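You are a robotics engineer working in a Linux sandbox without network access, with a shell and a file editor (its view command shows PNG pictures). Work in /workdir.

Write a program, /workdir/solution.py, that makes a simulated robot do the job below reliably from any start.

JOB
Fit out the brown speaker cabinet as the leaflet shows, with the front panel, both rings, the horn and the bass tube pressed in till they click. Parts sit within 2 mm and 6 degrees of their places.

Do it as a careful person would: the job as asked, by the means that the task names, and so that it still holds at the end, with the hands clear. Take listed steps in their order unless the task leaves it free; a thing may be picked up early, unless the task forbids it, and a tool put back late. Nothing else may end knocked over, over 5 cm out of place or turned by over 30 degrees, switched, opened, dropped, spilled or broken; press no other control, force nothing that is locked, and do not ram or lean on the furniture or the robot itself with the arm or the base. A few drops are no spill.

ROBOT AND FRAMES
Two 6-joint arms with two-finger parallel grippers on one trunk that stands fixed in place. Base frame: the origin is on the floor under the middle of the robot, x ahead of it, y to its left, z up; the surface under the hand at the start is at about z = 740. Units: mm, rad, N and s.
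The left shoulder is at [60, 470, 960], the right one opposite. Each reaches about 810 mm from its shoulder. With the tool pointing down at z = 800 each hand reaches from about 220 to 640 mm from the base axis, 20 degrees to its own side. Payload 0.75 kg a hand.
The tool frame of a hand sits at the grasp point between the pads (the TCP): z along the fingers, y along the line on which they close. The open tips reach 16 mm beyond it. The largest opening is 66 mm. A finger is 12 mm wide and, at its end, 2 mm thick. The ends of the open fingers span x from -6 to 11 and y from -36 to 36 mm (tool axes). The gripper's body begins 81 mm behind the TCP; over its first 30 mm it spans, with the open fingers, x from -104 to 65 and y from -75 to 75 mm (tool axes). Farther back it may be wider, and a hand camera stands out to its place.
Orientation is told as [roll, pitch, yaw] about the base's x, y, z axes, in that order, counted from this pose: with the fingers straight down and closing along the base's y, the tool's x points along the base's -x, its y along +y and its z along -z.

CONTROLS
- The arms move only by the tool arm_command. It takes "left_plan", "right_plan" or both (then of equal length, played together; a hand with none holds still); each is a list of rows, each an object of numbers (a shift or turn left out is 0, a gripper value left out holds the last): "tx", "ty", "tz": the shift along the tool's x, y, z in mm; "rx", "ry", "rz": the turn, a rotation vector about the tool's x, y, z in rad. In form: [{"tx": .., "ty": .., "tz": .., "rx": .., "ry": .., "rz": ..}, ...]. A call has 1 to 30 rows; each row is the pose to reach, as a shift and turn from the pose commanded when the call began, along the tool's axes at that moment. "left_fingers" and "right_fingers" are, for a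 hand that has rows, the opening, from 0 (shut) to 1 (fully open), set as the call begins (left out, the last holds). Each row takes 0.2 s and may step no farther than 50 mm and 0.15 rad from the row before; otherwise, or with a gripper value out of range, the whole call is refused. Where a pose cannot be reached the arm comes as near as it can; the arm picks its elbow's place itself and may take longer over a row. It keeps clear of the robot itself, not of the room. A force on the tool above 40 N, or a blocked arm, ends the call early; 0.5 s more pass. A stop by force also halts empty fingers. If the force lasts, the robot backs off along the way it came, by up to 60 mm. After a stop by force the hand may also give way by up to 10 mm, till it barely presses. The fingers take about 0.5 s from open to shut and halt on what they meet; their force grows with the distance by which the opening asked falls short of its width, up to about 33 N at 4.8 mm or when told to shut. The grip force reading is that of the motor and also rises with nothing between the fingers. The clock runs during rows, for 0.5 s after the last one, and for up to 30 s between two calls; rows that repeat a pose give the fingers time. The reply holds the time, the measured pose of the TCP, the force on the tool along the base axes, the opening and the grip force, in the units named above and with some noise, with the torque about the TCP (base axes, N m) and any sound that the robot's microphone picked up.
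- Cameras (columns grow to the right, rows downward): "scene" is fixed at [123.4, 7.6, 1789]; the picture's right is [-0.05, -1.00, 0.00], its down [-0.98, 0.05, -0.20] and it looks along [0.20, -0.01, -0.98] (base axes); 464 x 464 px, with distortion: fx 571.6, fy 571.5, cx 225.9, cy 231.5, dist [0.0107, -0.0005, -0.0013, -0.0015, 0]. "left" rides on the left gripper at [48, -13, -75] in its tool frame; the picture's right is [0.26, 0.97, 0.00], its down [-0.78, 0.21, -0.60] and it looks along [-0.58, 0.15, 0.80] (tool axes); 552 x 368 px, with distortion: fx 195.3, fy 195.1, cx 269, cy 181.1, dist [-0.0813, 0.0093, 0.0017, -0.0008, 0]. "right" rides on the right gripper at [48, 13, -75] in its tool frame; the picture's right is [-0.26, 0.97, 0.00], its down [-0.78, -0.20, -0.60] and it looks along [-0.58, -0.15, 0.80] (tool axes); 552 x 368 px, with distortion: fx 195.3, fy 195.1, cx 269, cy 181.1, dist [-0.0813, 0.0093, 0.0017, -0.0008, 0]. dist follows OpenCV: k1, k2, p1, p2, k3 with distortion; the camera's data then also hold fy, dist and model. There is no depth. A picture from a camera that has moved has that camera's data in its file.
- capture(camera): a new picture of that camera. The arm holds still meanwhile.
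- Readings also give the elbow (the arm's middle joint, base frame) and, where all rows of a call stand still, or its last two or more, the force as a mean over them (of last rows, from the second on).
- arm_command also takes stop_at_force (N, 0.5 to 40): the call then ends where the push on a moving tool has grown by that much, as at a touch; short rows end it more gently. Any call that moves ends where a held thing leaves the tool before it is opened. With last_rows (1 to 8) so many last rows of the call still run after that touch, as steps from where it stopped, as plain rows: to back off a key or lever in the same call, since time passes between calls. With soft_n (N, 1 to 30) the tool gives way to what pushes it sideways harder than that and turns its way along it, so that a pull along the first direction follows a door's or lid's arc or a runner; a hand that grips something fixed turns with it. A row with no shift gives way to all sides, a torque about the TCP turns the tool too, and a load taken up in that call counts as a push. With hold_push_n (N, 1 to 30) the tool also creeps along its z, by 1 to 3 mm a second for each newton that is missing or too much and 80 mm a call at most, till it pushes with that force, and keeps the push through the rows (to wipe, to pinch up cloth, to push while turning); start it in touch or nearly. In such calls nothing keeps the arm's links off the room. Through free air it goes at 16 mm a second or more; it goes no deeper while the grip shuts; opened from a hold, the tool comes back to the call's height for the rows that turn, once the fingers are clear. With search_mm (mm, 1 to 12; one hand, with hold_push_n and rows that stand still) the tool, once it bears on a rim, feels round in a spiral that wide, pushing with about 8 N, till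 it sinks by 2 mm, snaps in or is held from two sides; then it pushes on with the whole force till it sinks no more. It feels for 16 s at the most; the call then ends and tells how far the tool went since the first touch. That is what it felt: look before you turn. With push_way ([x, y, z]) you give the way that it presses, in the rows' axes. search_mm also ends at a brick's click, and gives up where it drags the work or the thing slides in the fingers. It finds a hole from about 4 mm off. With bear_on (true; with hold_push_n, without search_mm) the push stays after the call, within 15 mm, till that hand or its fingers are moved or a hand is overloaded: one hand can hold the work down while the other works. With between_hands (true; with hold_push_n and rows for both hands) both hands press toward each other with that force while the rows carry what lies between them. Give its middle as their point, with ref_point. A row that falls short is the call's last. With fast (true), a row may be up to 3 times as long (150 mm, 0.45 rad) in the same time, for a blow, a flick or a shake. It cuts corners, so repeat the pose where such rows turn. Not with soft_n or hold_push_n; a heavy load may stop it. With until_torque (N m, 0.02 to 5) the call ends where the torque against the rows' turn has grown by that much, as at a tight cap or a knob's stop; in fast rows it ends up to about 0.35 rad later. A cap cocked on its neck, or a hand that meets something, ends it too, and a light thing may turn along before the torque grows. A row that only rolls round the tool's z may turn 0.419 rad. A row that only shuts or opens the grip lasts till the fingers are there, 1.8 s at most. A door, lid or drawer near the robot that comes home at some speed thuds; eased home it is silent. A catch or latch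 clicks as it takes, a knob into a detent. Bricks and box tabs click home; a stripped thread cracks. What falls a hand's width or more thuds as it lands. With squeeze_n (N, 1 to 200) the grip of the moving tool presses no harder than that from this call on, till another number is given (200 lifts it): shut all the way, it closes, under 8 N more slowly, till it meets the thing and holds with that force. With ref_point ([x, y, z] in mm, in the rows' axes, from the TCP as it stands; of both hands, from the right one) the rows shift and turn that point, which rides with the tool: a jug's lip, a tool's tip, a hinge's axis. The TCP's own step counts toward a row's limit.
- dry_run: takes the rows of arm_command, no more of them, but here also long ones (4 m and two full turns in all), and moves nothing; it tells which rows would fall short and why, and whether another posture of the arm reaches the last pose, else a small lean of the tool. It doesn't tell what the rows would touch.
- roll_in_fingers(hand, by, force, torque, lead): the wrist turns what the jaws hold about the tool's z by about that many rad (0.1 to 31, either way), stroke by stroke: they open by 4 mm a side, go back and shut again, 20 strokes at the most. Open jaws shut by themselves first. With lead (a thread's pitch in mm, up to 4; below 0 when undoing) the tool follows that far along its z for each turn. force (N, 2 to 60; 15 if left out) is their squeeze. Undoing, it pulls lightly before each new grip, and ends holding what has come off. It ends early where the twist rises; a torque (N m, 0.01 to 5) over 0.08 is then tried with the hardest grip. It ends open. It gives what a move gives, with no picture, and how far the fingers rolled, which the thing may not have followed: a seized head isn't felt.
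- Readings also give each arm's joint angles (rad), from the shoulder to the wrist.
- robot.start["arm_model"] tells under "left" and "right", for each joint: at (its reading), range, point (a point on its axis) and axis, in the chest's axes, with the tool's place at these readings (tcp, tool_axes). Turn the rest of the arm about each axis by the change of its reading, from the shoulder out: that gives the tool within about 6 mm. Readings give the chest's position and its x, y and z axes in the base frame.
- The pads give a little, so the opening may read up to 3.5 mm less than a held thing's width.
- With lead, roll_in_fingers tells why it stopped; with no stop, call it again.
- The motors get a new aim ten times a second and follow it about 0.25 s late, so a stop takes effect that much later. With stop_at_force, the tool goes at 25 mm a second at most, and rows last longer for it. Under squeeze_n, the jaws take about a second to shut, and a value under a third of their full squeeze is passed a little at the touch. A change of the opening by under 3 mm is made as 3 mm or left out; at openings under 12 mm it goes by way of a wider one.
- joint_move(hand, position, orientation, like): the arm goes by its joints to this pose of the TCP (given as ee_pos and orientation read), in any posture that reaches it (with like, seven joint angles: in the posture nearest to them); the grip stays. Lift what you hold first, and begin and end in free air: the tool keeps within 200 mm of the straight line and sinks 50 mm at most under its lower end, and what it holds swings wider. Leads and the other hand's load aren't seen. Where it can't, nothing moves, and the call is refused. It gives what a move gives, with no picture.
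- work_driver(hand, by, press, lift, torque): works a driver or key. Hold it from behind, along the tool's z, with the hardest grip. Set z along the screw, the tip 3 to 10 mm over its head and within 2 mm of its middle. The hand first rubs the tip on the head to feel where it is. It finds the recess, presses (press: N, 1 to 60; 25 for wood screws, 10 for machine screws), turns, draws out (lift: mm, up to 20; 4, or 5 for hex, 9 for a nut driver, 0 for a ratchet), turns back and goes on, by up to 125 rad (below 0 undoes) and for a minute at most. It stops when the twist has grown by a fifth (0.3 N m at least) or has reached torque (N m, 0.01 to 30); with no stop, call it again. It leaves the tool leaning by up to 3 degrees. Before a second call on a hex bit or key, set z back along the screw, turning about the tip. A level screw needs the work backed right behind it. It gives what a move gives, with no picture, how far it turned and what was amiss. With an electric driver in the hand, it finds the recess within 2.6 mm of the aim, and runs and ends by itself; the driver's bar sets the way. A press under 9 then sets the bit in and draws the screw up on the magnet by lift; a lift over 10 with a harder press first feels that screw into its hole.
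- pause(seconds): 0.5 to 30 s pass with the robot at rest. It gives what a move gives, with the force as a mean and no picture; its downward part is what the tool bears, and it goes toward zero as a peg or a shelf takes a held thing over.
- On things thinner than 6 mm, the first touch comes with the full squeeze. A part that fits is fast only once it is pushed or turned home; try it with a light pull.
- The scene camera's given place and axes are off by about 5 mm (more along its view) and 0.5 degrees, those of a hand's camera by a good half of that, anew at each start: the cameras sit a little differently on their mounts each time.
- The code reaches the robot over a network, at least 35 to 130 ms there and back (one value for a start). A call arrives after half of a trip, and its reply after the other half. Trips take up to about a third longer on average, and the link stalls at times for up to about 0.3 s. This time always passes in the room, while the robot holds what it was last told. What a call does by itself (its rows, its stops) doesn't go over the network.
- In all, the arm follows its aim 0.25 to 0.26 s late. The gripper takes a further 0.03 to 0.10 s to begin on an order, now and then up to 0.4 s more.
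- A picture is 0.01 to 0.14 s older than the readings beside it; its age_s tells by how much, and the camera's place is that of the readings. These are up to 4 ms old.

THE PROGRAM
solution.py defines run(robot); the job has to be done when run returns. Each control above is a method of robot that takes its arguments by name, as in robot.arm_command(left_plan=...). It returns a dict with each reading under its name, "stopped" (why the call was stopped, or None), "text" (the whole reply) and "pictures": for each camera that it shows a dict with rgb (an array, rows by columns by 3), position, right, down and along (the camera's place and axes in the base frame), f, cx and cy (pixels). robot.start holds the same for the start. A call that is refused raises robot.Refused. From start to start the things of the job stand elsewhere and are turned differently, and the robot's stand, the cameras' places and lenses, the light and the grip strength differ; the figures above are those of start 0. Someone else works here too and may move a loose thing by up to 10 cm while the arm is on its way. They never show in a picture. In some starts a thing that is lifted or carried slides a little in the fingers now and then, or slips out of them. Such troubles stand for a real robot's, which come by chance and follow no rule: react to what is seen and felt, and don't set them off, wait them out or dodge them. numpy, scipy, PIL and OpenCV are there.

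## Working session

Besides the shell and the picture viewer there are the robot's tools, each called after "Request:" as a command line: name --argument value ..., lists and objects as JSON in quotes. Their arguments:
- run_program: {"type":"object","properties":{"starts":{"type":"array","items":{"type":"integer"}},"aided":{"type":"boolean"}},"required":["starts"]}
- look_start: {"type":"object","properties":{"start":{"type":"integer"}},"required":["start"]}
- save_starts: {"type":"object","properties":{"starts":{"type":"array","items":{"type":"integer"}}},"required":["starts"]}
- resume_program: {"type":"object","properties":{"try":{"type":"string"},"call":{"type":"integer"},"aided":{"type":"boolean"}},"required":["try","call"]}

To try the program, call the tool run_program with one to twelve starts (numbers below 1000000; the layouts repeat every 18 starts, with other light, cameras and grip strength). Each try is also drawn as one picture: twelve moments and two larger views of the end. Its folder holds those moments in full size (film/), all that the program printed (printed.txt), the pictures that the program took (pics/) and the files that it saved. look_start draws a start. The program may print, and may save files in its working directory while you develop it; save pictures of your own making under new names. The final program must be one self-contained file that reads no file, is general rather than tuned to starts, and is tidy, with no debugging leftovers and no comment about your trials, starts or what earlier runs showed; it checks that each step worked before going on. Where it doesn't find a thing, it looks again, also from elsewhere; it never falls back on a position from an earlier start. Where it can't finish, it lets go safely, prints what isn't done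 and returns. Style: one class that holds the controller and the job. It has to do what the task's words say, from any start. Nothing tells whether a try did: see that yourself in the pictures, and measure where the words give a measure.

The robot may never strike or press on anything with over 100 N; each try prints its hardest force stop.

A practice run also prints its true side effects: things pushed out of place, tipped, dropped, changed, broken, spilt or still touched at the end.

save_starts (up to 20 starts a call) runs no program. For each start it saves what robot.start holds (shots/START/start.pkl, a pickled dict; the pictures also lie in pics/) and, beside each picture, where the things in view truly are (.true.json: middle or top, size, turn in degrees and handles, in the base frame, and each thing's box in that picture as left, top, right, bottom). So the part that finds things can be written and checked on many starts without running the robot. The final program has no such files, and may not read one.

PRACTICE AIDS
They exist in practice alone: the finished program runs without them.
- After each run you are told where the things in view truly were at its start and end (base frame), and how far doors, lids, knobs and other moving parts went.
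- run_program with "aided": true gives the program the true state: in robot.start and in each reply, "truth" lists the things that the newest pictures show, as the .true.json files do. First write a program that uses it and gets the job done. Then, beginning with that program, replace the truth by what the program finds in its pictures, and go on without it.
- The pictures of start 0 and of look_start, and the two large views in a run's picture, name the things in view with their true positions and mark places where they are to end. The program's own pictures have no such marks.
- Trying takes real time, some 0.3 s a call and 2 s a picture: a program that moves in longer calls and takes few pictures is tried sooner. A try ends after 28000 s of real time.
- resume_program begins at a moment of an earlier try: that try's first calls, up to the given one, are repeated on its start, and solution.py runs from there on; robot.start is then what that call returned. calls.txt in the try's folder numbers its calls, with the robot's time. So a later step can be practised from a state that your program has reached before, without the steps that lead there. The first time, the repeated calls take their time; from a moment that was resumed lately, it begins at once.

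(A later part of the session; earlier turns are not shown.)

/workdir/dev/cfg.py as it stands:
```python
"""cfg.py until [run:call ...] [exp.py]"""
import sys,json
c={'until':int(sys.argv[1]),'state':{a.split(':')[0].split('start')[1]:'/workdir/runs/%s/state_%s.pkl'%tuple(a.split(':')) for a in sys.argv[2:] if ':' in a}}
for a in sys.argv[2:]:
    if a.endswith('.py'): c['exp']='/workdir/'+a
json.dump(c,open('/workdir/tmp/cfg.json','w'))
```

```bash
cd /workdir; cat src/80*; cat dev/harness.py; cat tmp/drop.py; cat tmp/st.py; cat dev/show.py
```

```text
    # ------------------------------------------------------------ the job

    def back_off(self):
        """Lift each hand out of a tight place."""
        for arm in self.arms:
            for _ in range(4):
                if not arm.parked and self.room_in_flight(arm, self.tool(arm)) < 12:
                    self.rise(arm, 22)

    def keep_trying(self, count, action, *arguments):
        for left in reversed(range(count)):
            try:
                return action(*arguments)
            except Trouble as trouble:
                if not left:
                    raise
                print(f"Trying again: {trouble}.")

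    def carry_once(self, name, seat):
        """Bring a part of this name one carry nearer to its seat.  Tells whether it is home."""
        self.back_off()
        for arm in self.arms:
            if arm.load and (arm.doubts > 1 or arm.setbacks > 2):
                self.lay_aside(arm)
        parts = [item for item in self.things if item.name == name]
        for part in parts:
            if part.lost and (arm := self.recover(part, seat)):
                self.settle(arm, part, seat)
                return True
            if part.rest is not None and not self.holder(part):
                part.pose = levelled(part.pose, part.rest)
        begun = [part for part in parts if self.holder(part) or part.rest is None]
        plan, part = min(((self.plan(part, seat), part) for part in begun or parts), key=lambda pair: pair[0].cost)
        if plan.cost == np.inf:
            if self.holder(part):
                self.lay_aside(self.holder(part))
            else:
                part.lost = True
            raise Trouble(f"no way is found to bring the {name} to its place")
        try:
            self.carry_out(part, plan)
        except Trouble:
            plan.take.arm.setbacks += 1
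            plan.take.grasp.cost += 1
            raise
        return plan.rest is None

    def carry_out(self, part, plan):
        if not self.holder(part):
            self.pick(part, plan.take)
        if plan.rest is None:
            self.settle(plan.put.arm, part, self.insert(part, plan.put))
        elif plan.put.arm is plan.take.arm:
            self.set_down(part, plan)
        else:
            self.hand_over(part, plan)

    def fit_part(self, name, u, z):
        self.clicked = False
        for _ in range(7):
            if self.keep_trying(12, self.carry_once, name, frame((u, 0, z))):
                return
        raise Trouble(f"the {name} can't be brought to its place")

    def withdraw(self, arm):
        """Put down what a hand still holds, and bring it clear."""
        self.back_off()
        if arm.load:
            self.lay_aside(arm)
        if not arm.parked:
            self.park(arm)

    def work(self):
        steps = list(STEPS)
        try:
            self.survey()
            while steps:
                self.fit_part(*steps[0])
                steps.pop(0)
            print("The cabinet is fitted out.")
        except Trouble as trouble:
            print(f"Giving up: {trouble}.  Not fitted: {', '.join(step[0] for step in steps)}.")
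        for arm in sorted(self.arms, key=lambda arm: arm.parked):
            try:
                self.keep_trying(3, self.withdraw, arm)
            except Trouble as trouble:
                print(f"The {arm.hand} hand isn't clear: {trouble}.")


def run(robot):
    SpeakerFitter(robot).work()
"""Development wrapper: logs, saves state for resume, saves annotated views."""
import os,sys,pickle,time,traceback,json
from dbg import *
import job
CFG=json.load(open('/workdir/tmp/cfg.json'))
KEY={'brown speaker cabinet':'cabinet','green crossover board':'board','foam block':'foam','cabinet brace':'brace','woofer':'woofer','tweeter':'tweeter','grey front panel':'panel','silver trim ring':'ring','red tweeter horn':'horn','black bass tube':'tube','brace stand':'stand'}
def f1(v): return '['+' '.join('%.1f'%x for x in v)+']'
def st(v): return f1(v[:3])+f1(np.array(v[3:])/DEGREE)
class Stop(Exception): pass
class Dev(SpeakerFitter):
    base=0; npic=0; depth=0
    def n(s): return s.base+len(s.robot.calls)
    def say(s,*a): print(f"{s.n():4d} {s.reply['clock']:5.0f}s",*a,flush=True)
    def save(s,tag):
        d={k:v for k,v in vars(s).items() if k not in('robot','base')}; d['reply']={k:v for k,v in d['reply'].items() if k!='pictures'}
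        pickle.dump(d,open(f'state_{s.n()}.pkl','wb')); s.say('STATE',tag,'real %.0f cpu %.0f'%(time.time()-T0,time.process_time()))
    def snapshot(s,arm):
        r=s.robot.capture(camera=arm.hand); v=make_view(r['pictures'][arm.hand],np.eye(4)); v.n=s.n(); s.truth=v.truth=r.get('truth'); s.npic+=1
        np.save(f'v{v.n}.npy',r['pictures'][arm.hand]['rgb']); return v
    def look(s,arm):
        v=super().look(arm)
        pickle.dump(dict(hand=arm.hand,camera=v.camera,lens=v.lens,dist=v.distortion,tool=s.tool(arm),opening=arm.opening,joints=arm.joints,
            things=[(t.name,t.pose) for t in s.things],load=arm.load and arm.load.name,seated=getattr(s,'done',0),truth=v.truth),open(f'v{v.n}.pkl','wb')); return v
    def tru(s,view,item):
        if not getattr(view,'truth',None) or item.pose is None: return ''
        T=view.truth['things'] if isinstance(view.truth,dict) else view.truth
        c=[t for t in T if KEY.get(t['name'])==item.name]
        if not c: return ''
        t=min(c,key=lambda t:norm(np.subtract(t['centre'],item.pose[:3,3]))); return f"T{f1(t['centre'])} y{t['yaw']} t{t['tilt']} z{t['foot_top_z']}"
    def sight(s,view,item,slack):
        b=item.pose; ok=super().sight(view,item,slack); f=LAST[0]
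        if not ok or norm((item.pose-b)[:3,3])>(4 if s.depth else 1.2): s.say('  sight',item.name,'' if ok else 'FAIL',f and 'q%.2f n%d'%(f.quality,f.count),st(step_between(b,item.pose)),s.tru(view,item))
        return ok
    def review(s,*a):
        s.depth+=1
        try: super().review(*a)
        finally: s.depth-=1
    def sight_load(s,arm,view):
        b=arm.taken; t=s.tool(arm); ALL.clear()
        try: super().sight_load(arm,view)
        finally: s.say('  load','SLID' if arm.taken is not b else '',qs(),st(step_between(b,arm.grip)),'w%.1f'%arm.opening,s.tru(view,arm.load))
    def seek(s,item,views,*a):
        ok=super().seek(item,views,*a); s.say('  seek',item.name,len(views),ok and f1([*item.pose[:2,3],heading(item.pose@inv(item.rest))/DEGREE])); return ok
    def calibrate(s,arm):
        r=super().calibrate(arm); s.say('calibrated',arm.hand,f1(s.cabinet.pose[:3,3]),f1(s.leaflet.pose[:3,3])); return r
    def plan(s,part,seat):
        t=time.process_time(); p=super().plan(part,seat)
        s.say('plan',part.name,'%.1f'%p.cost,*([p.take.arm.hand,'w%.0f'%p.take.grasp.width,'tilt %.0f'%(np.arccos(-(p.put.pose@p.put.grasp.tool)[2,2].clip(-1,1))/DEGREE),'drop',p.put.drop,'seat' if p.rest is None else 'relay '+f1(p.spot[:2,3])] if p.cost<np.inf else []),'(%.0fs)'%(time.process_time()-t)); return p
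    def lower(s,arm,goal,point,free=False):
        n=s.n(); r=super().lower(arm,goal,point,free)
        if not free or r>1: s.say('  lower left %.1f'%r,'calls',s.n()-n,'miss',st(s.miss(arm,goal,point)),'F',f1(s.reply[arm.hand+'_ft_force']))
        return r
    def line_up(s,arm,seat,h):
        n=s.n(); super().line_up(arm,seat,h); s.say('  lined up',s.n()-n,st(s.miss(arm,*s.over(arm,seat,h))),'F',f1(s.reply[arm.hand+'_ft_force']))
    def press(s,arm,point,most):
        b=s.tool(arm)@frame(point); n=len(s.robot.calls); super().press(arm,point,most); r=s.clicked
        s.say('  press',r,st(step_between(b,s.tool(arm)@frame(point))),' '.join(f1(c[2][arm.hand+'_ft_force'])+'z%.1f'%c[2][arm.hand+'_ee_pos'][2] for c in s.robot.calls[n:])); return r
    def set_fingers(s,arm,opening,*a):
        super().set_fingers(arm,opening,*a)
        if not opening: s.say('  shut w%.1f'%arm.opening,s.reply[arm.hand+'_gripper_force'])
    def sight_seated(s,arm,part,seat):
        o=None; ALL.clear()
        try: o=super().sight_seated(arm,part,seat); return o
        finally: s.say('  seated',qs(),o is not None and st(o),s.tru(s,part))
    def find_again(s,*a):
        try: return super().find_again(*a)
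        except Trouble as e:
            if "can't be found" in str(e):
                s.save('notfound'); s.nf=getattr(s,'nf',0)+1
                if s.nf>1: raise Stop(str(e))
            raise
    def reach_for(s,part,take,giver,turned):
        b=part.pose; ALL.clear()
        try: super().reach_for(part,take,giver,turned)
        finally: s.say('  reach',qs(),*[st(step_between(b,f.pose)) for f in ALL if f],'miss',st(s.miss(take.arm,part.pose@turned@take.grasp.tool,FINGERTIP)),'F',f1(s.reply[take.arm.hand+'_ft_force']),s.tru(s,part))
    def push(s,*a): s.say('  push'); return super().push(*a)
    def carry_once(s,*a):
        if getattr(s,'again',0)==s.done+1 and not any(x.load for x in s.arms): s.save('again')
        if time.time()-T0>CFG.get('limit',3300): raise Stop('time')
        s.again=s.done+1; return super().carry_once(*a)
    def work(s):
        if not hasattr(s,'done'): s.survey(); s.done=0; s.say('edge',s.edge)
        while s.done<min(len(STEPS),CFG.get('until',99)):
            s.save(f'{s.done} {STEPS[s.done][0]}'); s.fit_part(*STEPS[s.done]); s.done+=1
        s.save('end')
        for arm in sorted(s.arms,key=lambda a:a.parked): s.withdraw(arm)
LAST=[None,None]; _find=job.find
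ALL=[]
def qs(): return 'q'+'/'.join('%.0f'%(100*f.quality) if f else '-' for f in ALL)
def find_(*a,**k): LAST[:]=_find(*a,**k),LAST[0]; ALL.append(LAST[0]); return LAST[0]
job.find=find_
def run(robot):
    out=sys.stdout; sys.stdout=open('log.txt','w',buffering=1)
    try: run_(robot)
    finally:
        sys.stdout=out; L=open('log.txt').read().split('\n'); print('\n'.join([l[:110] for l in L if l.startswith('GAVE')]+[f"{sum(l.startswith('Trying') for l in L)} retries, {sum('DROPPED' in l for l in L)} drops"]+L[-2:]))
def run_(robot):
    global T0; T0=time.time(); spy=Spy(robot)
    if isinstance(CFG.get('state'),dict): CFG['state']=CFG['state'].get(os.getcwd().split('start')[-1].split('_')[0])
    if CFG.get('state'):
        d=Dev.__new__(Dev); vars(d).update(pickle.load(open(CFG['state'],'rb'))); d.robot=spy; d.base=int(CFG['state'].split('_')[-1][:-4])
    else: d=Dev(spy)
    for t in d.things:
        if t is not d.cabinet: t.form=FORMS[t.name]
        if not hasattr(t,'lost'): t.lost=False; t.tries=0
        if not hasattr(t,'rests'):
            t.rests=RESTS.get(t.name,[frame()]); t.falls=[]
    for a in d.arms:
        a.doubts=getattr(a,'doubts',0); a.setbacks=getattr(a,'setbacks',0)
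        if not hasattr(a,'ways'): a.ways=np.zeros(6); a.sag[0]=0; a.friction_doubt=[np.diag(z)**2 for z in zip(JOINT_SAG,JOINT_PLAY/3)]
    spy.base=d.base
    if not hasattr(d,'clutter'): d.clutter=KDTree([[0,0]])
    if not hasattr(d,'chance'): d.chance=np.random.default_rng(0); d.clicked=False
    try: d.work()
    except (Trouble,Stop) as e: print("GAVE UP",e)
    except Exception: print(traceback.format_exc()[-700:])
    pickle.dump(spy.calls,open('calls.pkl','wb')); d.say('pictures',d.npic,'real %.0f cpu %.0f'%(time.time()-T0,time.process_time()),'MB',__import__('resource').getrusage(0).ru_maxrss//1000)
if CFG.get('exp'): exec(open(CFG['exp']).read())
# deliberate drops, once a step, to exercise the recovery
_S=int(os.getcwd().split('start')[-1].split('_')[0])
def send(s,arm,aims,**o):
    if not hasattr(s,'dropped'): s.dropped={}; s.count=0
    k=getattr(s,'done',-1)
    if arm.load and k not in s.dropped and k>=CFG.get('first',{}).get(str(_S),0):
        rng=np.random.default_rng(_S*100+k); flight=rng.random()<.6; f=rng.uniform(.15,1); m=rng.integers(1,9)
        near=norm(carry(inv(s.cabinet.pose),arm.load.pose[:3,3])[:2]-[STEPS[k][1],0])<25; s.count=s.count+1 if near else 0
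        far=norm((forward(arm.nominal,aims[-1])-forward(arm.nominal,arm.aim))[:2,3])>40
        if (flight and far) or (not flight and s.count>=m):
            s.dropped[k]=1; i=int(f*(len(aims)-1)) if flight else 0; part=arm.load
            if i: SpeakerFitter.send(s,arm,aims[:i])
            at=part.pose[:3,3].copy(); arm.load=None
            SpeakerFitter.send(s,arm,list(aims[i:i+3]) if flight else [arm.aim],**{arm.hand+'_fingers':min(arm.grasp.leaving/66+.04,1.)})
            arm.load=part; part.pose=s.tool(arm)@arm.grip; s.say('DROPPED',part.name,'flight' if flight else 'near',f1(at),'cab',f1(carry(inv(s.cabinet.pose),at)-[STEPS[k][1],0,STEPS[k][2]]))
            s.lose(arm)
    return SpeakerFitter.send(s,arm,aims,**o)
Dev.send=send
import sys; sys.path.insert(0,'/workdir/dev')
from dbg import *
def state(run,n):
    d=SpeakerFitter.__new__(SpeakerFitter); vars(d).update(pickle.load(open(f'/workdir/runs/{run}/state_{n}.pkl','rb'))); d.clutter=getattr(d,'clutter',KDTree([[0,0]])); return d
def parts(d,name): return [t for t in d.things if t.name==name]
from dbg import *
import sys
def load(run,n):
    d=pickle.load(open(f'/workdir/runs/{run}/v{n}.pkl','rb')); f,fy,cx,cy=d['lens']
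    v=make_view(dict(rgb=np.load(f'/workdir/runs/{run}/v{n}.npy'),f=f,fy=fy,cx=cx,cy=cy,dist=d['dist']),d['camera']); v.blockers=[(finger_shape(round(d['opening'],1),d['hand']),d['tool'])]
    cab=merged((FORMS['cabinet'],frame()),*[(FORMS[a],frame((u,0,z))) for a,u,z in STEPS[:d['seated']]])
    T=[Record(name=a,pose=p,form=cab if a=='cabinet' else FORMS[a]) for a,p in d['things'] if p is not None]
    held=min([t for t in T if t.name==d['load']],key=lambda t:norm((t.pose-d['tool'])[:3,3])) if d['load'] else None
    return Record(view=v,things=T,held=held,others=lambda t:[(o.form,o.pose) for o in T if o is not t],**{k:d[k] for k in('tool','opening','truth','hand','seated')})
def zoom(v,centre,r,size=500,items=()):
    c=project(v,centre)[0]; r=r*v.lens[0]/norm(centre-v.camera[:3,3]); lo=c-r; sc=size/(2*r)
    im=cv2.warpAffine((255*np.clip(v.image[:,:,::-1]/235.,0,1)**.65).astype(np.uint8),np.array([[sc,0,-lo[0]*sc],[0,sc,-lo[1]*sc]]),(size,size),flags=cv2.INTER_CUBIC)
    for (form,pose,others),col in zip(items,[(0,255,0),(255,0,255),(255,255,0)]*4):
        e,p=features(v,form,pose,others)
        for u in project(v,carry(pose,e[:,:3]))[0]: cv2.circle(im,tuple(np.round((u-lo)*sc*16).astype(int)),14,col,-1,cv2.LINE_AA,4)
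    return im
if __name__=='__main__':
    ims=[]; R=float(os.environ.get('R',60)) if (os:=__import__('os')) else 0
    for a in sys.argv[1:]:
        if 'start' in a: run=a; continue
        raw=a.endswith('r'); n=int(a.rstrip('r')); d=load(run,n); cab=d.things[0]
        items=[] if raw else [(t.form,t.pose,d.others(t)) for t in ([d.held] if d.held else [])+[cab]]
        ims.append(label(zoom(d.view,carry(d.tool,np.array([0,0,28.])),R,460,items),f'{run[4:]} {n}'))
    sheet(ims,min(len(ims),3)); print('drawn')
```

```bash
cd /workdir; cat dev/log.sh dev/sum.sh; for s in 141 143 145 146 147 152; do echo == $s; grep -n "DROPPED\|Trying\|GAVE\|STATE" runs/054_start$s/log.txt | tail -14 | cut -c1-140; done; ls runs/054_start141 | head -20; ls runs/054_start141/film
```

```text
#!/bin/sh
# condensed log: log.sh run [from] [to]
awk -v a=${2:-0} -v b=${3:-99999} '/^Traceback/{exit} {if ($1+0>0) n=$1+0; if (n>=a && n<=b) print}' /workdir/runs/$1/$(test -f /workdir/runs/$1/log.txt && echo log.txt || echo printed.txt) | sed -E 's/ +/ /g; s/ F \[/ F[/; s/ real [0-9]+ cpu [0-9]+//; s/^ ?([0-9]+) [0-9]+s/\1/; s/-0\.0/0/g; s/ 0\.0/ 0/g; s/\[0\.0/[0/g; s/([0-9])\.0([] ,])/\1\2/g' | cut -c1-170
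#!/bin/sh
# notable lines of runs
for r in "$@"; do echo "== $r"; sh /workdir/dev/log.sh $r | grep -E "again:|GAVE|Error|^\[|push|SLID|FAIL|pictures|REFUSED|relay|False" | grep -v "snap\|click" | cut -c1-150 | head -${N:-25}; done
== 141
116: 370   745s STATE again real 963 cpu 135
123:Trying again: no way is found to bring the panel to its place.
124: 392   819s STATE again real 1053 cpu 150
128:Trying again: the panel isn't home.
129: 398   842s STATE again real 1078 cpu 152
132:Trying again: the panel wasn't where it had been seen.
133: 404   865s STATE again real 1098 cpu 155
136:Trying again: no way is found to bring the panel to its place.
137: 413   891s STATE again real 1138 cpu 164
145:Trying again: no way is found to bring the panel to its place.
146: 441   979s STATE again real 1230 cpu 178
154:Trying again: no way is found to bring the panel to its place.
155: 462  1045s STATE again real 1305 cpu 192
158:GAVE UP the panel isn't seen in its place
== 143
327:1042  1650s DROPPED ring near [448.9 -90.1 832.2] cab [1.2 -0.4 20.1]
328:Trying again: the ring has slipped out of the fingers.
329:1042  1650s STATE again real 1967 cpu 209
336:1065  1682s STATE 11 tube real 2005 cpu 211
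342:1084  1721s DROPPED tube flight [310.0 118.4 797.1] cab [36.1 221.4 21.4]
343:Trying again: the tube has slipped out of the fingers.
344:1084  1721s STATE again real 2038 cpu 218
351:Trying again: no way is found to bring the tube to its place.
352:1124  1829s STATE again real 2134 cpu 234
361:1184  2018s STATE notfound real 2330 cpu 261
362:Trying again: the tube can't be found.
363:1184  2018s STATE again real 2330 cpu 261
382:1292  2331s STATE notfound real 2631 cpu 310
383:GAVE UP the tube can't be found
== 145
66:Trying again: the brace has slid in the fingers.
73: 228   547s STATE 2 foam real 713 cpu 105
80: 245   572s DROPPED foam flight [487.0 -135.2 841.1] cab [0.3 37.0 92.8]
81:Trying again: the foam has slipped out of the fingers.
82: 245   572s STATE again real 740 cpu 108
98: 333   837s STATE notfound real 1057 cpu 150
99:Trying again: the foam can't be found.
100: 333   837s STATE again real 1057 cpu 150
105:Trying again: the foam wasn't where it had been seen.
106: 348   886s STATE again real 1115 cpu 157
108:Trying again: no way is found to bring the foam to its place.
109: 348   886s STATE again real 1115 cpu 157
121: 432  1143s STATE notfound real 1375 cpu 194
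122:GAVE UP the foam can't be found
== 146
53: 178   350s STATE again real 510 cpu 76
70: 249   454s STATE 2 foam real 653 cpu 86
79: 275   497s DROPPED foam near [460.7 -41.7 822.5] cab [0.4 -0.5 73.8]
80:Trying again: the foam has slipped out of the fingers.
81: 275   497s STATE again real 700 cpu 91
85: 287   529s STATE 3 board real 725 cpu 92
91: 309   565s DROPPED board flight [375.5 58.9 839.6] cab [2.0 100.2 81.6]
92:Trying again: the board has slipped out of the fingers.
93: 309   565s STATE again real 758 cpu 94
106: 407   904s STATE notfound real 1216 cpu 198
107:Trying again: the board can't be found.
108: 407   904s STATE again real 1216 cpu 198
121: 504  1259s STATE notfound real 1619 cpu 308
122:GAVE UP the board can't be found
== 147
38: 138   290s STATE again real 478 cpu 69
48: 185   349s STATE 2 foam real 548 cpu 71
54: 205   386s DROPPED foam flight [329.3 219.2 852.6] cab [-174.8 229.6 103.8]
55:Trying again: the foam has slipped out of the fingers.
56: 205   386s STATE again real 583 cpu 74
73: 273   478s STATE 3 board real 696 cpu 84
78: 293   503s DROPPED board flight [400.0 119.8 836.4] cab [-14.4 130.2 78.3]
79:Trying again: the board has slipped out of the fingers.
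80: 293   503s STATE again real 721 cpu 86
89: 372   788s STATE notfound real 1093 cpu 180
90:Trying again: the board can't be found.
91: 372   788s STATE again real 1093 cpu 180
100: 458  1123s STATE notfound real 1523 cpu 290
101:GAVE UP the board can't be found
== 152
129: 480   764s DROPPED woofer flight [357.5 -432.7 794.9] cab [-48.9 -272.5 5.1]
130:Trying again: the woofer has slipped out of the fingers.
131: 480   764s STATE again real 1091 cpu 107
139:Trying again: the woofer has slipped out of the fingers.
140: 507   815s STATE again real 1153 cpu 118
153: 557   886s STATE 7 woofer real 1256 cpu 129
159: 577   919s DROPPED woofer flight [369.9 -106.8 949.1] cab [-127.3 54.0 159.7]
160:Trying again: the woofer has slipped out of the fingers.
161: 577   919s STATE again real 1289 cpu 132
170: 665  1191s STATE notfound real 1533 cpu 170
171:Trying again: the woofer can't be found.
172: 665  1191s STATE again real 1533 cpu 170
181: 751  1474s STATE notfound real 1776 cpu 207
182:GAVE UP the woofer can't be found
calls.pkl
calls.txt
film
film.png
log.txt
pics
printed.txt
solution.py
state_109.pkl
state_130.pkl
state_138.pkl
state_144.pkl
state_172.pkl
state_219.pkl
state_243.pkl
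state_290.pkl
state_307.pkl
state_333.pkl
state_357.pkl
state_362.pkl
00_0s.png
01_35s.png
02_80s.png
03_108s.png
04_197s.png
05_245s.png
06_347s.png
07_431s.png
08_602s.png
09_759s.png
10_991s.png
11_1065s.png
```

```bash
cd /workdir; sh dev/log.sh 054_start145 100 350; echo; sh dev/log.sh 054_start141 280 470
```

```text
100 sight brace q0.83 n132 [1.4 0.1 0.4][0 -0.1 0.5] T[510 40 768] y-90 t0 z[745, 792]
100 sight stand q0.81 n168 [5 -0.2 -0.3][0 -0.5 0.1] T[486 40 748] y-90 t0 z[740, 756]
106 lower left -0.2 calls 1 miss [0.8 -0.8 0.2][-0.2 0 0.1] F[2.5 -1.8 0.9]
107 shut w57.3 27.2
109 load q81/83 [-0.3 0 0][0 0.2 0.1] w57.3 T[509 43 791] y-90 t1 z[767, 814]
112 DROPPED brace flight [388.5 3.3 796.8] cab [-72.2 166.9 48.8]
Trying again: the brace has slipped out of the fingers.
112 STATE again
118 seek brace 2 False
127 seek brace 3 False
139 seek brace 4 [246.6 349.9 13.2]
139 plan brace 10.7 left w6 tilt 29 drop 0 relay [301.2 12] (3s)
144 sight brace FAIL q0.30 n77 [0 0 0][0 0 0] T[310 13 769] y-94 t90 z[740, 799]
144 seek brace 1 False
149 seek brace 2 False
149 seek brace 0 False
162 seek brace 4 [243.6 353.5 13]
Trying again: the brace wasn't where it had been seen.
162 STATE again
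162 plan brace 11.7 left w6 tilt 29 drop 0 relay [301.2 4] (4s)
167 sight brace FAIL q0.24 n120 [0 0 0][0 0 0] T[310 13 769] y-94 t90 z[740, 799]
167 seek brace 1 False
172 seek brace 2 False
172 seek brace 0 False
179 seek brace 3 [333.7 -0.2 -95.3]
Trying again: the brace wasn't where it had been seen.
179 STATE again
179 plan brace 1.9 right w6 tilt 0 drop 0 seat (0s)
182 sight brace q0.77 n83 [-5.2 4.9 1.3][-0.1 0.1 -0.1] T[310 13 769] y-94 t90 z[740, 799]
191 lower left -0.6 calls 4 miss [0.1 0.3 0.6][0.2 0 -0.2] F[-0.2 -0.2 1.1]
192 shut w5.5 27.8
194 load SLID q44/71 [1.5 1.1 -4.2][-3 2 0.1] w5.5 T[311 13 792] y-75 t90 z[763, 822]
Trying again: the brace has slid in the fingers.
195 plan brace 1.1 right w6 tilt 3 drop 0 seat (0s)
198 load SLID q69/79 [-0.2 -0.4 4.9][-0.2 1.1 -0.1] w5.5 T[440 -161 863] y-144 t92 z[833, 893]
Trying again: the brace has slid in the fingers.
198 plan brace 1.1 right w6 tilt 4 drop 0 seat (0s)
200 load q76/77 [0.1 0 0][0 0.2 0] w5.5 T[437 -170 858] y-135 t93 z[828, 889]
204 load q73/74 [0 0 0][0 0 0] w5.5 T[438 -167 840] y-134 t93 z[810, 871]
207 lined up 6 [-0.4 -0.3 -0.1][-0.2 -0.1 0.3] F[1.5 -0.5 1.3]
225 lower left 0.3 calls 18 miss [-2.3 -1.7 -0.3][-0.2 0.5 0.2] F[-1.9 1.1 7.1]
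228 seated q80/54/59/67 [1.7 -0.3 0.2][0.1 1 -3.9] T[439 -165 777] y-150 t90 z[748, 807]
228 STATE 2 foam
228 plan foam 13.2 right w38 tilt 18 drop 11 seat (2s)
231 sight foam q0.77 n124 [0.5 2.5 -0.4][0.3 0.2 -0.8] T[403 52 758] y-68 t0 z[740, 776]
231 sight stand q0.84 n208 [-4.6 0.4 0.2][0.6 0.8 0.4] T[485 40 748] y-90 t0 z[740, 756]
240 lower left -1.6 calls 3 miss [0.1 -0.8 1.6][-0.2 0.1 -0.2] F[-2.8 -2.6 0.6]
241 shut w33.1 4.3
243 load SLID q53/66/67/69 [-1.7 -0.1 -0.5][0.5 -1.4 -1.3] w29.6 T[404 53 784] y-66 t1 z[766, 802]
245 DROPPED foam flight [487 -135.2 841.1] cab [0.3 37 92.8]
Trying again: the foam has slipped out of the fingers.
245 STATE again
250 seated q59/32/30/22/42/21 False T[477 -127 820] y-90 t0 z[802, 838]
253 seated q65/17/28/21/40/31 False T[477 -127 820] y-90 t0 z[802, 838]
262 seek foam 3 False
268 seek foam 1 [538.2 -244.5 -52.8]
268 plan foam 47.5 right w34 tilt 46 drop 0 relay [444.9 34.1] (1s)
275 sight foam FAIL q0.11 n134 [0 0 0][0 0 0] T[477 -127 820] y-90 t0 z[802, 838]
275 seek foam 1 False
282 seek foam 2 False
282 seek foam 0 False
289 seek foam 3 False
299 seek foam 3 False
310 seek foam 3 False
310 seek foam 0 False
321 seek foam 4 False
333 seek foam 4 False
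333 STATE notfound
Trying again: the foam can't be found.
333 STATE again
333 plan foam 48.5 right w34 tilt 46 drop 0 relay [444.9 34.1] (1s)
339 sight foam FAIL q0.12 n138 [0 0 0][0 0 0] T[477 -127 820] y-90 t0 z[802, 838]
339 seek foam 1 False
348 seek foam 3 [526.3 -137.8 -178.4]
Trying again: the foam wasn't where it had been seen.
348 STATE again
348 plan foam inf (0s)
Trying again: no way is found to bring the foam to its place.
348 STATE again

281 load q73/73 [0.1 0 -0.1][0 -0.1 0] w22.6 T[377 -106 785] y-92 t3 z[773, 797]
283 lined up 13 [0.1 0.5 -0.4][-0.4 0 -0.3] F[0.1 0.9 0]
287 lower left 0.5 calls 4 miss [-0.6 -0.6 -0.5][-0.5 0.2 -0.4] F[-3 -2.6 6.3]
290 seated q73/78/71 [0 -0.5 0][-0.5 0.3 0] T[376 -105 769] y-92 t0 z[758, 780]
290 STATE 4 panel
290 plan panel 2 right w59 tilt 0 drop 3 seat (0s)
302 lower left -0.2 calls 3 miss [0.8 0.2 0.2][0.2 -0.2 0.2] F[-1.2 -1.2 1.4]
303 shut w58.2 33.5
305 load q86/87 [-0.2 0.1 0][-0.1 0 -0.1] w58.2 T[380 -218 774] y-81 t0 z[766, 782]
307 DROPPED panel flight [397.9 -60.4 830.2] cab [-3.5 49.3 34.4]
Trying again: the panel has slipped out of the fingers.
307 STATE again
312 seated q71/12/11/29/26/37 False T[389 -47 769] y-95 t90 z[740, 799]
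314 seated q72/14/14/21/55/38 False T[389 -47 769] y-95 t90 z[740, 799]
319 seated q71/12/16/19/27/22 False T[389 -47 769] y-95 t90 z[740, 799]
321 seated q74/15/12/21/25/25 False T[389 -47 769] y-95 t90 z[740, 799]
333 seek panel 4 [396.8 -59.6 -0.4]
333 plan panel inf (0s)
Trying again: no way is found to bring the panel to its place.
333 STATE again
335 seated q70/15/14/34/28/21 False T[389 -47 769] y-95 t90 z[740, 799]
337 seated q77/14/14/28/25/27 False T[389 -47 769] y-95 t90 z[740, 799]
343 seated q68/14/17/29/26/24 False T[389 -47 769] y-95 t90 z[740, 799]
345 seated q73/13/16/20/31/21 False T[389 -47 769] y-95 t90 z[740, 799]
357 seek panel 4 [397.2 -59.4 -0.4]
357 plan panel inf (0s)
Trying again: no way is found to bring the panel to its place.
357 STATE again
359 seated q69/12/15/31/36/25 False T[389 -47 769] y-95 t90 z[740, 799]
361 seated q76/11/12/29/83 [3.8 69 -18.7][-24.7 -9.2 -9.7] T[389 -47 769] y-95 t90 z[740, 799]
362 seated q77/12/11/30 False T[389 -47 769] y-95 t90 z[740, 799]
Trying again: the panel isn't seen in its place.
362 STATE again
370 seek panel 3 [394 -59.4 -0.4]
370 plan panel inf (0s)
Trying again: no way is found to bring the panel to its place.
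370 STATE again
373 seated q77/14/17/30/63/31 False T[389 -47 769] y-95 t90 z[740, 799]
375 seated q78/13/8/30/36/41 False T[389 -47 769] y-95 t90 z[740, 799]
381 seated q72/14/11/25/26/25 False T[389 -47 769] y-95 t90 z[740, 799]
383 seated q73/12/17/26/26/20 False T[389 -47 769] y-95 t90 z[740, 799]
392 seek panel 3 [391.7 -60.8 -0.4]
392 plan panel inf (0s)
Trying again: no way is found to bring the panel to its place.
392 STATE again
395 seated q73/13/19/36/53/25 False T[389 -47 769] y-95 t90 z[740, 799]
397 seated q73/12/14/40/73 [-5.6 63 -15.7][-62.3 -0.3 -1.2] T[389 -47 769] y-95 t90 z[740, 799]
398 seated q73/12/14/92 [-3.3 68 -37.8][-74.7 0.4 -1] T[389 -47 769] y-95 t90 z[740, 799]
Trying again: the panel isn't home.
398 STATE again
398 plan panel 31.7 left w18 tilt 18 drop 0 relay [338.2 116] (2s)
404 sight panel FAIL q0.24 n312 [0 0 0][0 0 0] T[389 -47 769] y-95 t90 z[740, 799]
Trying again: the panel wasn't where it had been seen.
404 STATE again
413 seek panel 3 [398 -60.6 179.8]
413 plan panel inf (0s)
Trying again: no way is found to bring the panel to its place.
413 STATE again
416 seated q79/14/18/25/36/57 False T[389 -47 769] y-95 t90 z[740, 799]
418 seated q74/12/14/34/71/32 False T[389 -47 769] y-95 t90 z[740, 799]
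425 seated q72/13/16/29/29/28 False T[389 -47 769] y-95 t90 z[740, 799]
427 sight cabinet q0.74 n757 [0.6 0.5 1][0.2 -0.2 0] T[392 -105 771] y-92 t0 z[740, 802]
427 seated q74/14/11/27/21/25 False T[389 -47 769] y-95 t90 z[740, 799]
441 seek panel 4 [396.7 -59.5 -0.4]
441 plan panel inf (0s)
Trying again: no way is found to bring the panel to its place.
441 STATE again
443 sight cabinet q0.69 n1034 [-0.2 0.3 -1.2][-0.1 0.2 0.1] T[392 -105 771] y-92 t0 z[740, 802]
443 seated q69/15/12/31/29/23 False T[389 -47 769] y-95 t90 z[740, 799]
445 seated q73/11/11/34/56/24 False T[389 -47 769] y-95 t90 z[740, 799]
450 seated q71/14/15/29/27/23 False T[389 -47 769] y-95 t90 z[740, 799]
452 seated q74/15/12/26/27/26 False T[389 -47 769] y-95 t90 z[740, 799]
462 seek panel 3 [397.7 -60 -0.4]
462 plan panel inf (0s)
Trying again: no way is found to bring the panel to its place.
462 STATE again
465 seated q79/14/10/32/82 [5.4 64.9 -15.1][-26.1 -2.8 -0.6] T[389 -47 769] y-95 t90 z[740, 799]
466 seated q78/14/10/34 False T[389 -47 769] y-95 t90 z[740, 799]
GAVE UP the panel isn't seen in its place
466 pictures 113 MB 307
```

```bash
cd /workdir; sh dev/log.sh 054_start143 1065 1200; tail -5 runs/054_start143/printed.txt; ls runs/054_start143/film; for s in 146 147 152; do echo; sh dev/log.sh 054_start$s | grep -A8 "DROPPED" | tail -9; done
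```

```text
1065 STATE 11 tube
1065 plan tube 13.7 left w32 tilt 50 drop 0 relay [293.4 -24.8] (6s)
1071 sight tube q0.69 n146 [-1.5 -1.7 -2.4][0.1 -0.1 0.4] T[404 211 754] y-26 t84 z[736, 771]
1079 lower left 0.4 calls 4 miss [-0.5 0 -0.4][0.2 0.1 -0.2] F[-1.7 2.8 1.5]
1080 shut w30.8 32.8
1082 load SLID q46/66/69/66/31/26/33/24 [2.3 0.2 -3.1][0.1 0.4 -0.1] w30.8 T[402 213 780] y-25 t84 z[762, 798]
1084 DROPPED tube flight [310 118.4 797.1] cab [36.1 221.4 21.4]
Trying again: the tube has slipped out of the fingers.
1084 STATE again
[1085] heard: thud, thud
1092 seek tube 2 False
1100 seek tube 2 False
1111 seek tube 4 False
1124 seek tube 4 [625.7 -489.5 -162.7]
1124 plan tube inf (0s)
Trying again: no way is found to bring the tube to its place.
1124 STATE again
1133 seek tube 3 False
1133 seek tube 0 False
1144 seek tube 4 False
1155 seek tube 3 False
1161 seek tube 2 False
1161 seek tube 0 False
1173 seek tube 4 False
1184 seek tube 3 False
1184 STATE notfound
Trying again: the tube can't be found.
1184 STATE again
1191 seek tube 2 False
1191 seek tube 0 False
GAVE UP the tube can't be found
28 retries, 12 drops
1292  2331s pictures 258 real 2631 cpu 310 MB 361

00_0s.png
01_72s.png
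02_122s.png
03_233s.png
04_359s.png
05_560s.png
06_772s.png
07_1059s.png
08_1308s.png
09_1612s.png
10_1902s.png
11_2331s.png

309 DROPPED board flight [375.5 58.9 839.6] cab [2 100.2 81.6]
Trying again: the board has slipped out of the fingers.
309 STATE again
315 seated q72/8/10/18/21/11 False T[392 56 761] y-98 t0 z[750, 772]
317 seated q74/11/18/13/19/18 False T[392 56 761] y-98 t0 z[750, 772]
322 seated q72/13/17/20/23/18 False T[392 56 761] y-98 t0 z[750, 772]
324 seated q75/11/13/17/21/5 False T[392 56 761] y-98 t0 z[750, 772]
335 seek board 3 False
345 seek board 3 False

293 DROPPED board flight [400 119.8 836.4] cab [-14.4 130.2 78.3]
Trying again: the board has slipped out of the fingers.
293 STATE again
301 seek board 2 False
312 seek board 3 False
322 seek board 4 False
333 seek board 3 False
340 seek board 3 False
348 seek board 2 False

577 DROPPED woofer flight [369.9 -106.8 949.1] cab [-127.3 54 159.7]
Trying again: the woofer has slipped out of the fingers.
577 STATE again
587 seek woofer 3 False
596 seek woofer 2 False
610 seek woofer 4 False
620 seek woofer 3 False
632 seek woofer 3 False
640 seek woofer 2 False
```

View /workdir/runs/054_start143/film.png

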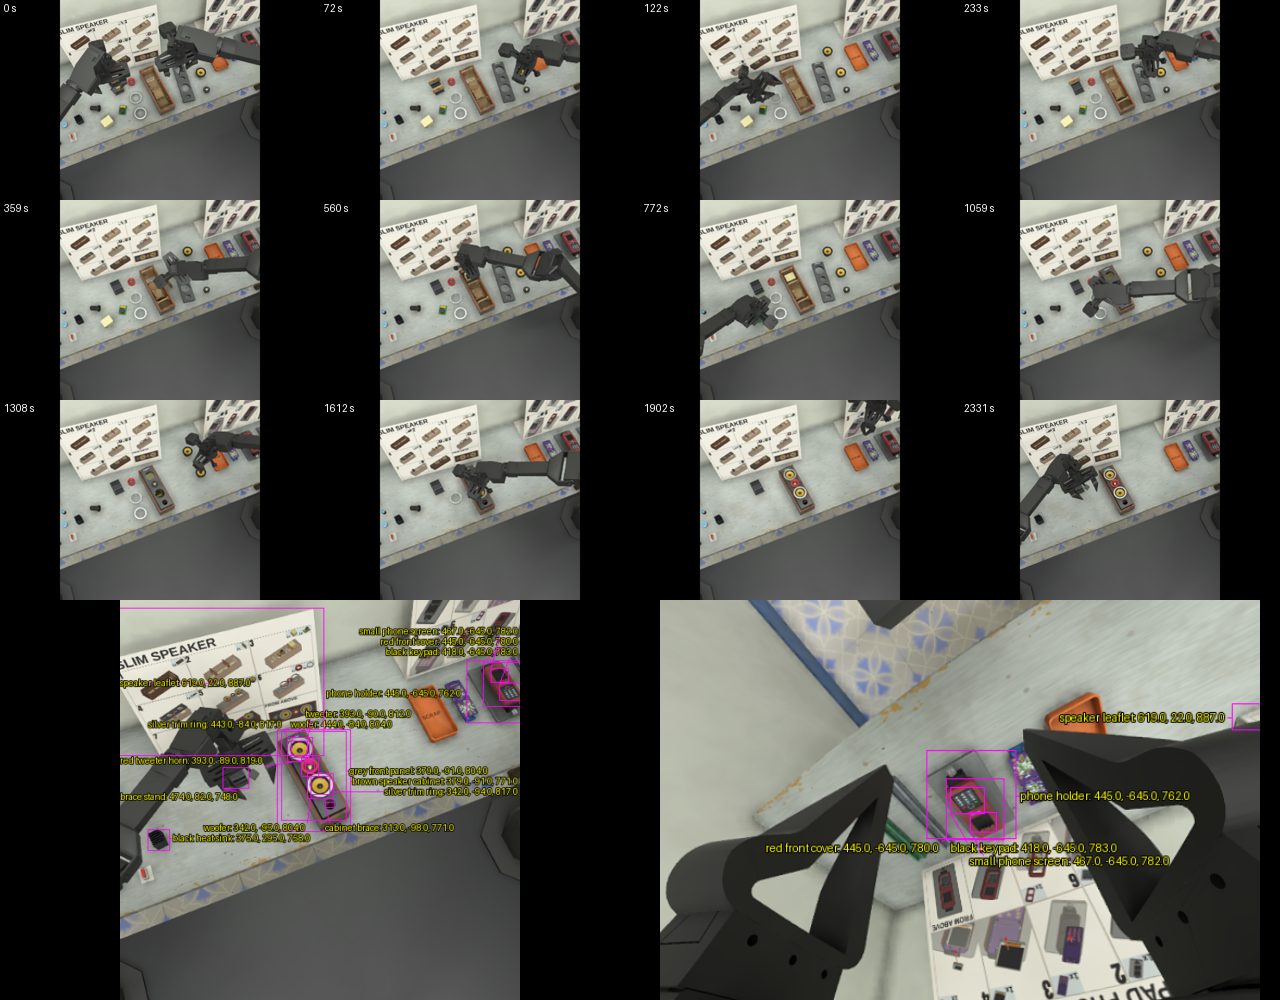

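```bash
cd /workdir; ls runs | sed 's/_start.*//' | sort | uniq -c | tail -22 | tr '\n' ' '; echo; for r in $(ls runs | grep -E "^0(3|4|50)"); do f=runs/$r/log.txt; [ -f $f ] || f=runs/$r/printed.txt; if ! grep -q DROPPED $f; then grep -B3 -A6 "slipped out" $f | grep -E "slipped out|load|seek|seated|plan" | sed -E 's/ +/ /g' | cut -c1-130 | sed "s/^/$r /" ; fi; done | head -120
```

```text
      1 033       1 034       1 035      12 036       1 037       1 038       1 039       1 040       1 041       1 042       8 043       4 044       1 045       1 046       2 047       8 048       6 049      10 050       1 051       1 052       3 053      10 054 
036_start38  435 745s load q0.06 q0.12 [4.4 0.5 5.4][3.2 -24.0 -0.0] w51.4 T[277.0 -329.0 762.0] y-39.0 t38 z[729.0, 795.0]
036_start38 Trying again: the woofer has slipped out of the fingers.
036_start38  443 761s seek woofer 3 False
036_start38  443 761s seek woofer 0 False
036_start38  453 786s seek woofer 4 False
036_start38  466 828s seek woofer 4 False
036_start38  478 860s seek woofer 4 False
044_start38  155 301s load q69/69 [0.1 -0.0 0.0][0.1 0.1 0.1] w4.8 T[434.0 -50.0 836.0] y-91.0 t0 z[813.0, 860.0]
044_start38 Trying again: the brace has slipped out of the fingers.
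044_start38  174 338s seek brace 3 False
044_start38  185 371s seek brace 3 False
044_start38  198 413s seek brace 4 False
044_start38  211 455s seek brace 4 False
044_start38  218 477s seek brace 2 False
044_start40  86 242s load q80/81 [0.0 0.0 0.1][-0.0 -0.1 0.0] w4.7 T[341.0 -141.0 834.0] y-93.0 t0 z[810.0, 858.0]
044_start40 Trying again: the brace has slipped out of the fingers.
044_start40  106 266s seek brace 2 False
044_start40  113 288s seek brace 2 False
044_start40  124 320s seek brace 4 False
044_start40  136 354s seek brace 4 [523.5 49.5 -9.0]
044_start40  136 354s plan brace 14.1 left w58 tilt 18 drop 0 relay [372.7 12.0] (4s)
044_start50 Trying again: the woofer has slipped out of the fingers.
044_start50  471 701s seek woofer 2 [315.0 -368.6 1.7]
044_start50  471 701s plan woofer 5.6 right w52 tilt 0 drop 8 seat (1s)
047_start207 Trying again: the woofer has slipped out of the fingers.
048_start55  544 807s load q94 [0.2 -0.0 0.1][-0.0 0.1 0.0] w50.3 T[414.0 -377.0 781.0] y90.0 t0 z[765.0, 796.0]
048_start55 Trying again: the woofer has slipped out of the fingers.
048_start55  549 816s seated q76/19/27/10/23/25 False T[415.0 -289.0 756.0] y117.0 t0 z[740.0, 771.0]
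048_start55  551 821s seated q79/19/33/8/30/47 False T[415.0 -289.0 756.0] y117.0 t0 z[740.0, 771.0]
048_start55  559 838s seek woofer 3 [420.8 -297.1 -45.0]
048_start55  559 838s plan woofer 5.6 right w52 tilt 6 drop 8 seat (1s)
048_start55  559 838s plan woofer 5.5 right w52 tilt 6 drop 8 seat (1s)
048_start59  495 716s load q63/67/64/67/66/68/36/32 [-0.2 0.0 -0.0][0.1 -0.2 -0.0] w30.2 T[404.0 -276.0 778.0] y99.0 t1 z[766.0, 790.0]
048_start59 Trying again: the tweeter has slipped out of the fingers.
048_start59  507 742s seek tweeter 3 [398.2 -278.5 -23.6]
048_start59  507 742s plan tweeter 6.4 right w32 tilt 12 drop 7 seat (1s)
048_start59  526 765s load SLID q53/62/62/58/58/52/59/56 [-0.0 -0.0 -0.6][2.2 0.1 0.5] w30.4 T[405.0 -277.0 775.0] y96.0 t1 z[763.0, 787.0]
048_start67  617 848s load SLID q50/57/57/59/8/57/14/24 [-0.6 0.6 -0.0][0.0 -0.3 -0.1] w15.8 T[436.0 -150.0 773.0] y-81.0 t0 z[765.0, 781.0]
048_start67 Trying again: the panel has slipped out of the fingers.
048_start67  629 873s seek panel 4 [443.6 -138.4 10.6]
048_start67  629 873s plan panel 9.7 right w18 tilt 0 drop 3 seat (0s)
048_start67  646 902s load SLID q52/65/62/67/18/67/10/24 [0.1 0.6 -0.0][0.1 -0.3 -0.1] w15.8 T[432.0 -142.0 768.0] y-80.0 t1 z[760.0, 777.0]
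050_start90  422 557s load q87/88 [0.5 0.0 -0.0][0.1 -0.1 -0.0] w50.1 T[290.0 -223.0 782.0] y-108.0 t0 z[766.0, 797.0]
050_start90 Trying again: the woofer has slipped out of the fingers.
050_start90  433 578s seek woofer 3 [296.9 -225.9 11.6]
050_start90  433 578s plan woofer 7.1 right w52 tilt 18 drop 8 seat (1s)
050_start90  451 601s load q83/84 [0.2 0.0 -0.0][0.1 0.1 -0.0] w50.7 T[293.0 -222.0 783.0] y-110.0 t0 z[767.0, 798.0]
050_start96 Trying again: the tweeter has slipped out of the fingers.
050_start96  440 666s seek tweeter 3 [493.3 -332.1 -2.1]
050_start96  440 666s plan tweeter 5.1 right w32 tilt 6 drop 7 seat (2s)grep: runs/033_start1/printed.txt: No such file or directory
grep: runs/033_start1/printed.txt: No such file or directory
```

```bash
cd /workdir; python3 dev/cfg.py 12; cat dev/dbg.py; cat dev/build.sh; for s in 145:245:270 146:309:350 147:293:325 152:577:600; do IFS=: read a b c <<< "$s"; echo $a $(ls runs/054_start$a/v*.pkl | sed 's/.*\/v//; s/.pkl//' | sort -n | awk -v b=$b -v c=$c '$1>b && $1<=c'); done
```

```text
import pickle,json,glob,time
from job import *
np.set_printoptions(precision=2,suppress=True,linewidth=200)
def campose(c): return frame(c['position'],Rotation.from_matrix(np.c_[c['right'],c['down'],c['along']]).as_matrix())
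def toolof(r,h): return frame(r[h+'_ee_pos'],Rotation.from_euler('xyz',r[h+'_orientation']).as_matrix()@STRAIGHT_DOWN)
def overlay(view,items,size=560,pad=14,whole=False):
    """items: (form,pose,others)"""
    D=[]
    for form,pose,others in items:
        e,p=features(view,form,pose,others); D.append(project(view,carry(pose,e[:,:3]))[0])
    A=np.vstack(D)
    if whole or not len(A): lo=np.zeros(2); hi=np.array(view.image.shape[1::-1])
    else: lo=A.min(0)-pad;hi=A.max(0)+pad
    sc=size/max(hi-lo); M=np.array([[sc,0,-lo[0]*sc],[0,sc,-lo[1]*sc]])
    im=cv2.warpAffine((255*np.clip(view.image[:,:,::-1]/235.,0,1)**.7).astype(np.uint8),M,(size,size),flags=cv2.INTER_CUBIC)
    for d,col in zip(D,[(0,255,0),(255,0,255),(255,255,0),(0,0,255),(0,160,255)]*9):
        for u in d: cv2.circle(im,tuple(np.round((u-lo)*sc*16).astype(int)),12,col,-1,cv2.LINE_AA,4)
    return im
def label(im,t): cv2.putText(im,t,(4,14),0,.45,(0,0,0),3); cv2.putText(im,t,(4,14),0,.45,(0,255,255),1); return im
def sheet(ims,cols,f='/workdir/tmp/a.png'):
    ims=list(ims)
    while len(ims)%cols: ims.append(np.zeros_like(ims[0]))
    cv2.imwrite(f,np.vstack([np.hstack(ims[i:i+cols]) for i in range(0,len(ims),cols)]))
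def truth(s):
    T={}
    for c in('scene','left','right'):
        for t in json.load(open(f'/workdir/shots/{s}/pics/000_{c}.true.json'))['things']: T[(t['name'],tuple(t['centre']))]=t
    return list(T.values())
def start(s): return pickle.load(open(f'/workdir/shots/{s}/start.pkl','rb'))
class Spy:
    """logs every call"""
    def __init__(s,robot): s._r=robot; s.start=robot.start; s.Refused=robot.Refused; s.calls=[]; s.base=0
    def __getattr__(s,name):
        def f(**kw):
            try: r=getattr(s._r,name)(**kw)
            except s.Refused as e: print('REFUSED',name,e); s.calls.append((name,kw,dict(text=str(e)))); raise
            s.calls.append((name,kw,{k:v for k,v in r.items() if k!='pictures'}))
            if name in('arm_command','joint_move'):
                x=[l for l in r['text'].split('\n') if not l.startswith(('left_','right_','clock','chest','left joints','right joints'))]
                if x or r['stopped']: print(f"[{len(s.calls)+s.base}]",r['stopped'] or '',' | '.join(x)[:300])
            return r
        return f
LYING=frame([0,0,13.6],turn_y(84*DEGREE))@frame([0,0,-22])
def true_things(T):
    """(name,pose) in my frames; board/tube heading ambiguous"""
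    out=[]
    for t in T:
        n=t['name']; key={'brown speaker cabinet':'cabinet','green crossover board':'board','foam block':'foam','cabinet brace':'brace','woofer':'woofer','tweeter':'tweeter','grey front panel':'panel','silver trim ring':'ring','red tweeter horn':'horn','black bass tube':'tube','speaker leaflet':'leaflet','brace stand':'stand'}.get(n)
        if not key: continue
        P=frame([*t['centre'][:2],740],turn_z((t['yaw']+90)*DEGREE))
        if key=='brace': P=shifted(P,5*Z)
        if key=='leaflet': P=P@frame([-64.6,0,0])
        if key=='tube': P=P@frame(axes=turn_z(np.pi))@LYING
        out.append((key,P))
    return out
def scene_view(s,pic=None):
    pic=pic or start(s)['pictures']['scene']; v=make_view(pic,campose(pic)); C=dict(true_things(truth(s)))['cabinet']
    f=find(v,FORMS['cabinet'],C,spread([9,9,5],[.3,.3,.7])); v.camera=C@inv(frame(f.pose[:3,3],turn_z(heading(f.pose))))@v.camera; return v

def layout(s,_c={}):
    """all true things of a layout, merged over the saved starts"""
    T={}
    for k in [k for k in list(range(18))+list(range(100,139)) if k%18==s%18]:
        for t in truth(k):
            if not any(n==t['name'] and norm(np.subtract(c,t['centre']))<5 for n,c in T): T[(t['name'],tuple(t['centre']))]=t
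    return list(T.values())
#!/bin/sh
cd /workdir; cat src/[0-9]*.py > dev/job.py
145 250 253 256 259 262 268
146 315 317 322 324 329 332 335 341 343 345 348 350
147 299 301 307 310 312 314 317 319 322
152 583 585 587 593 596
```

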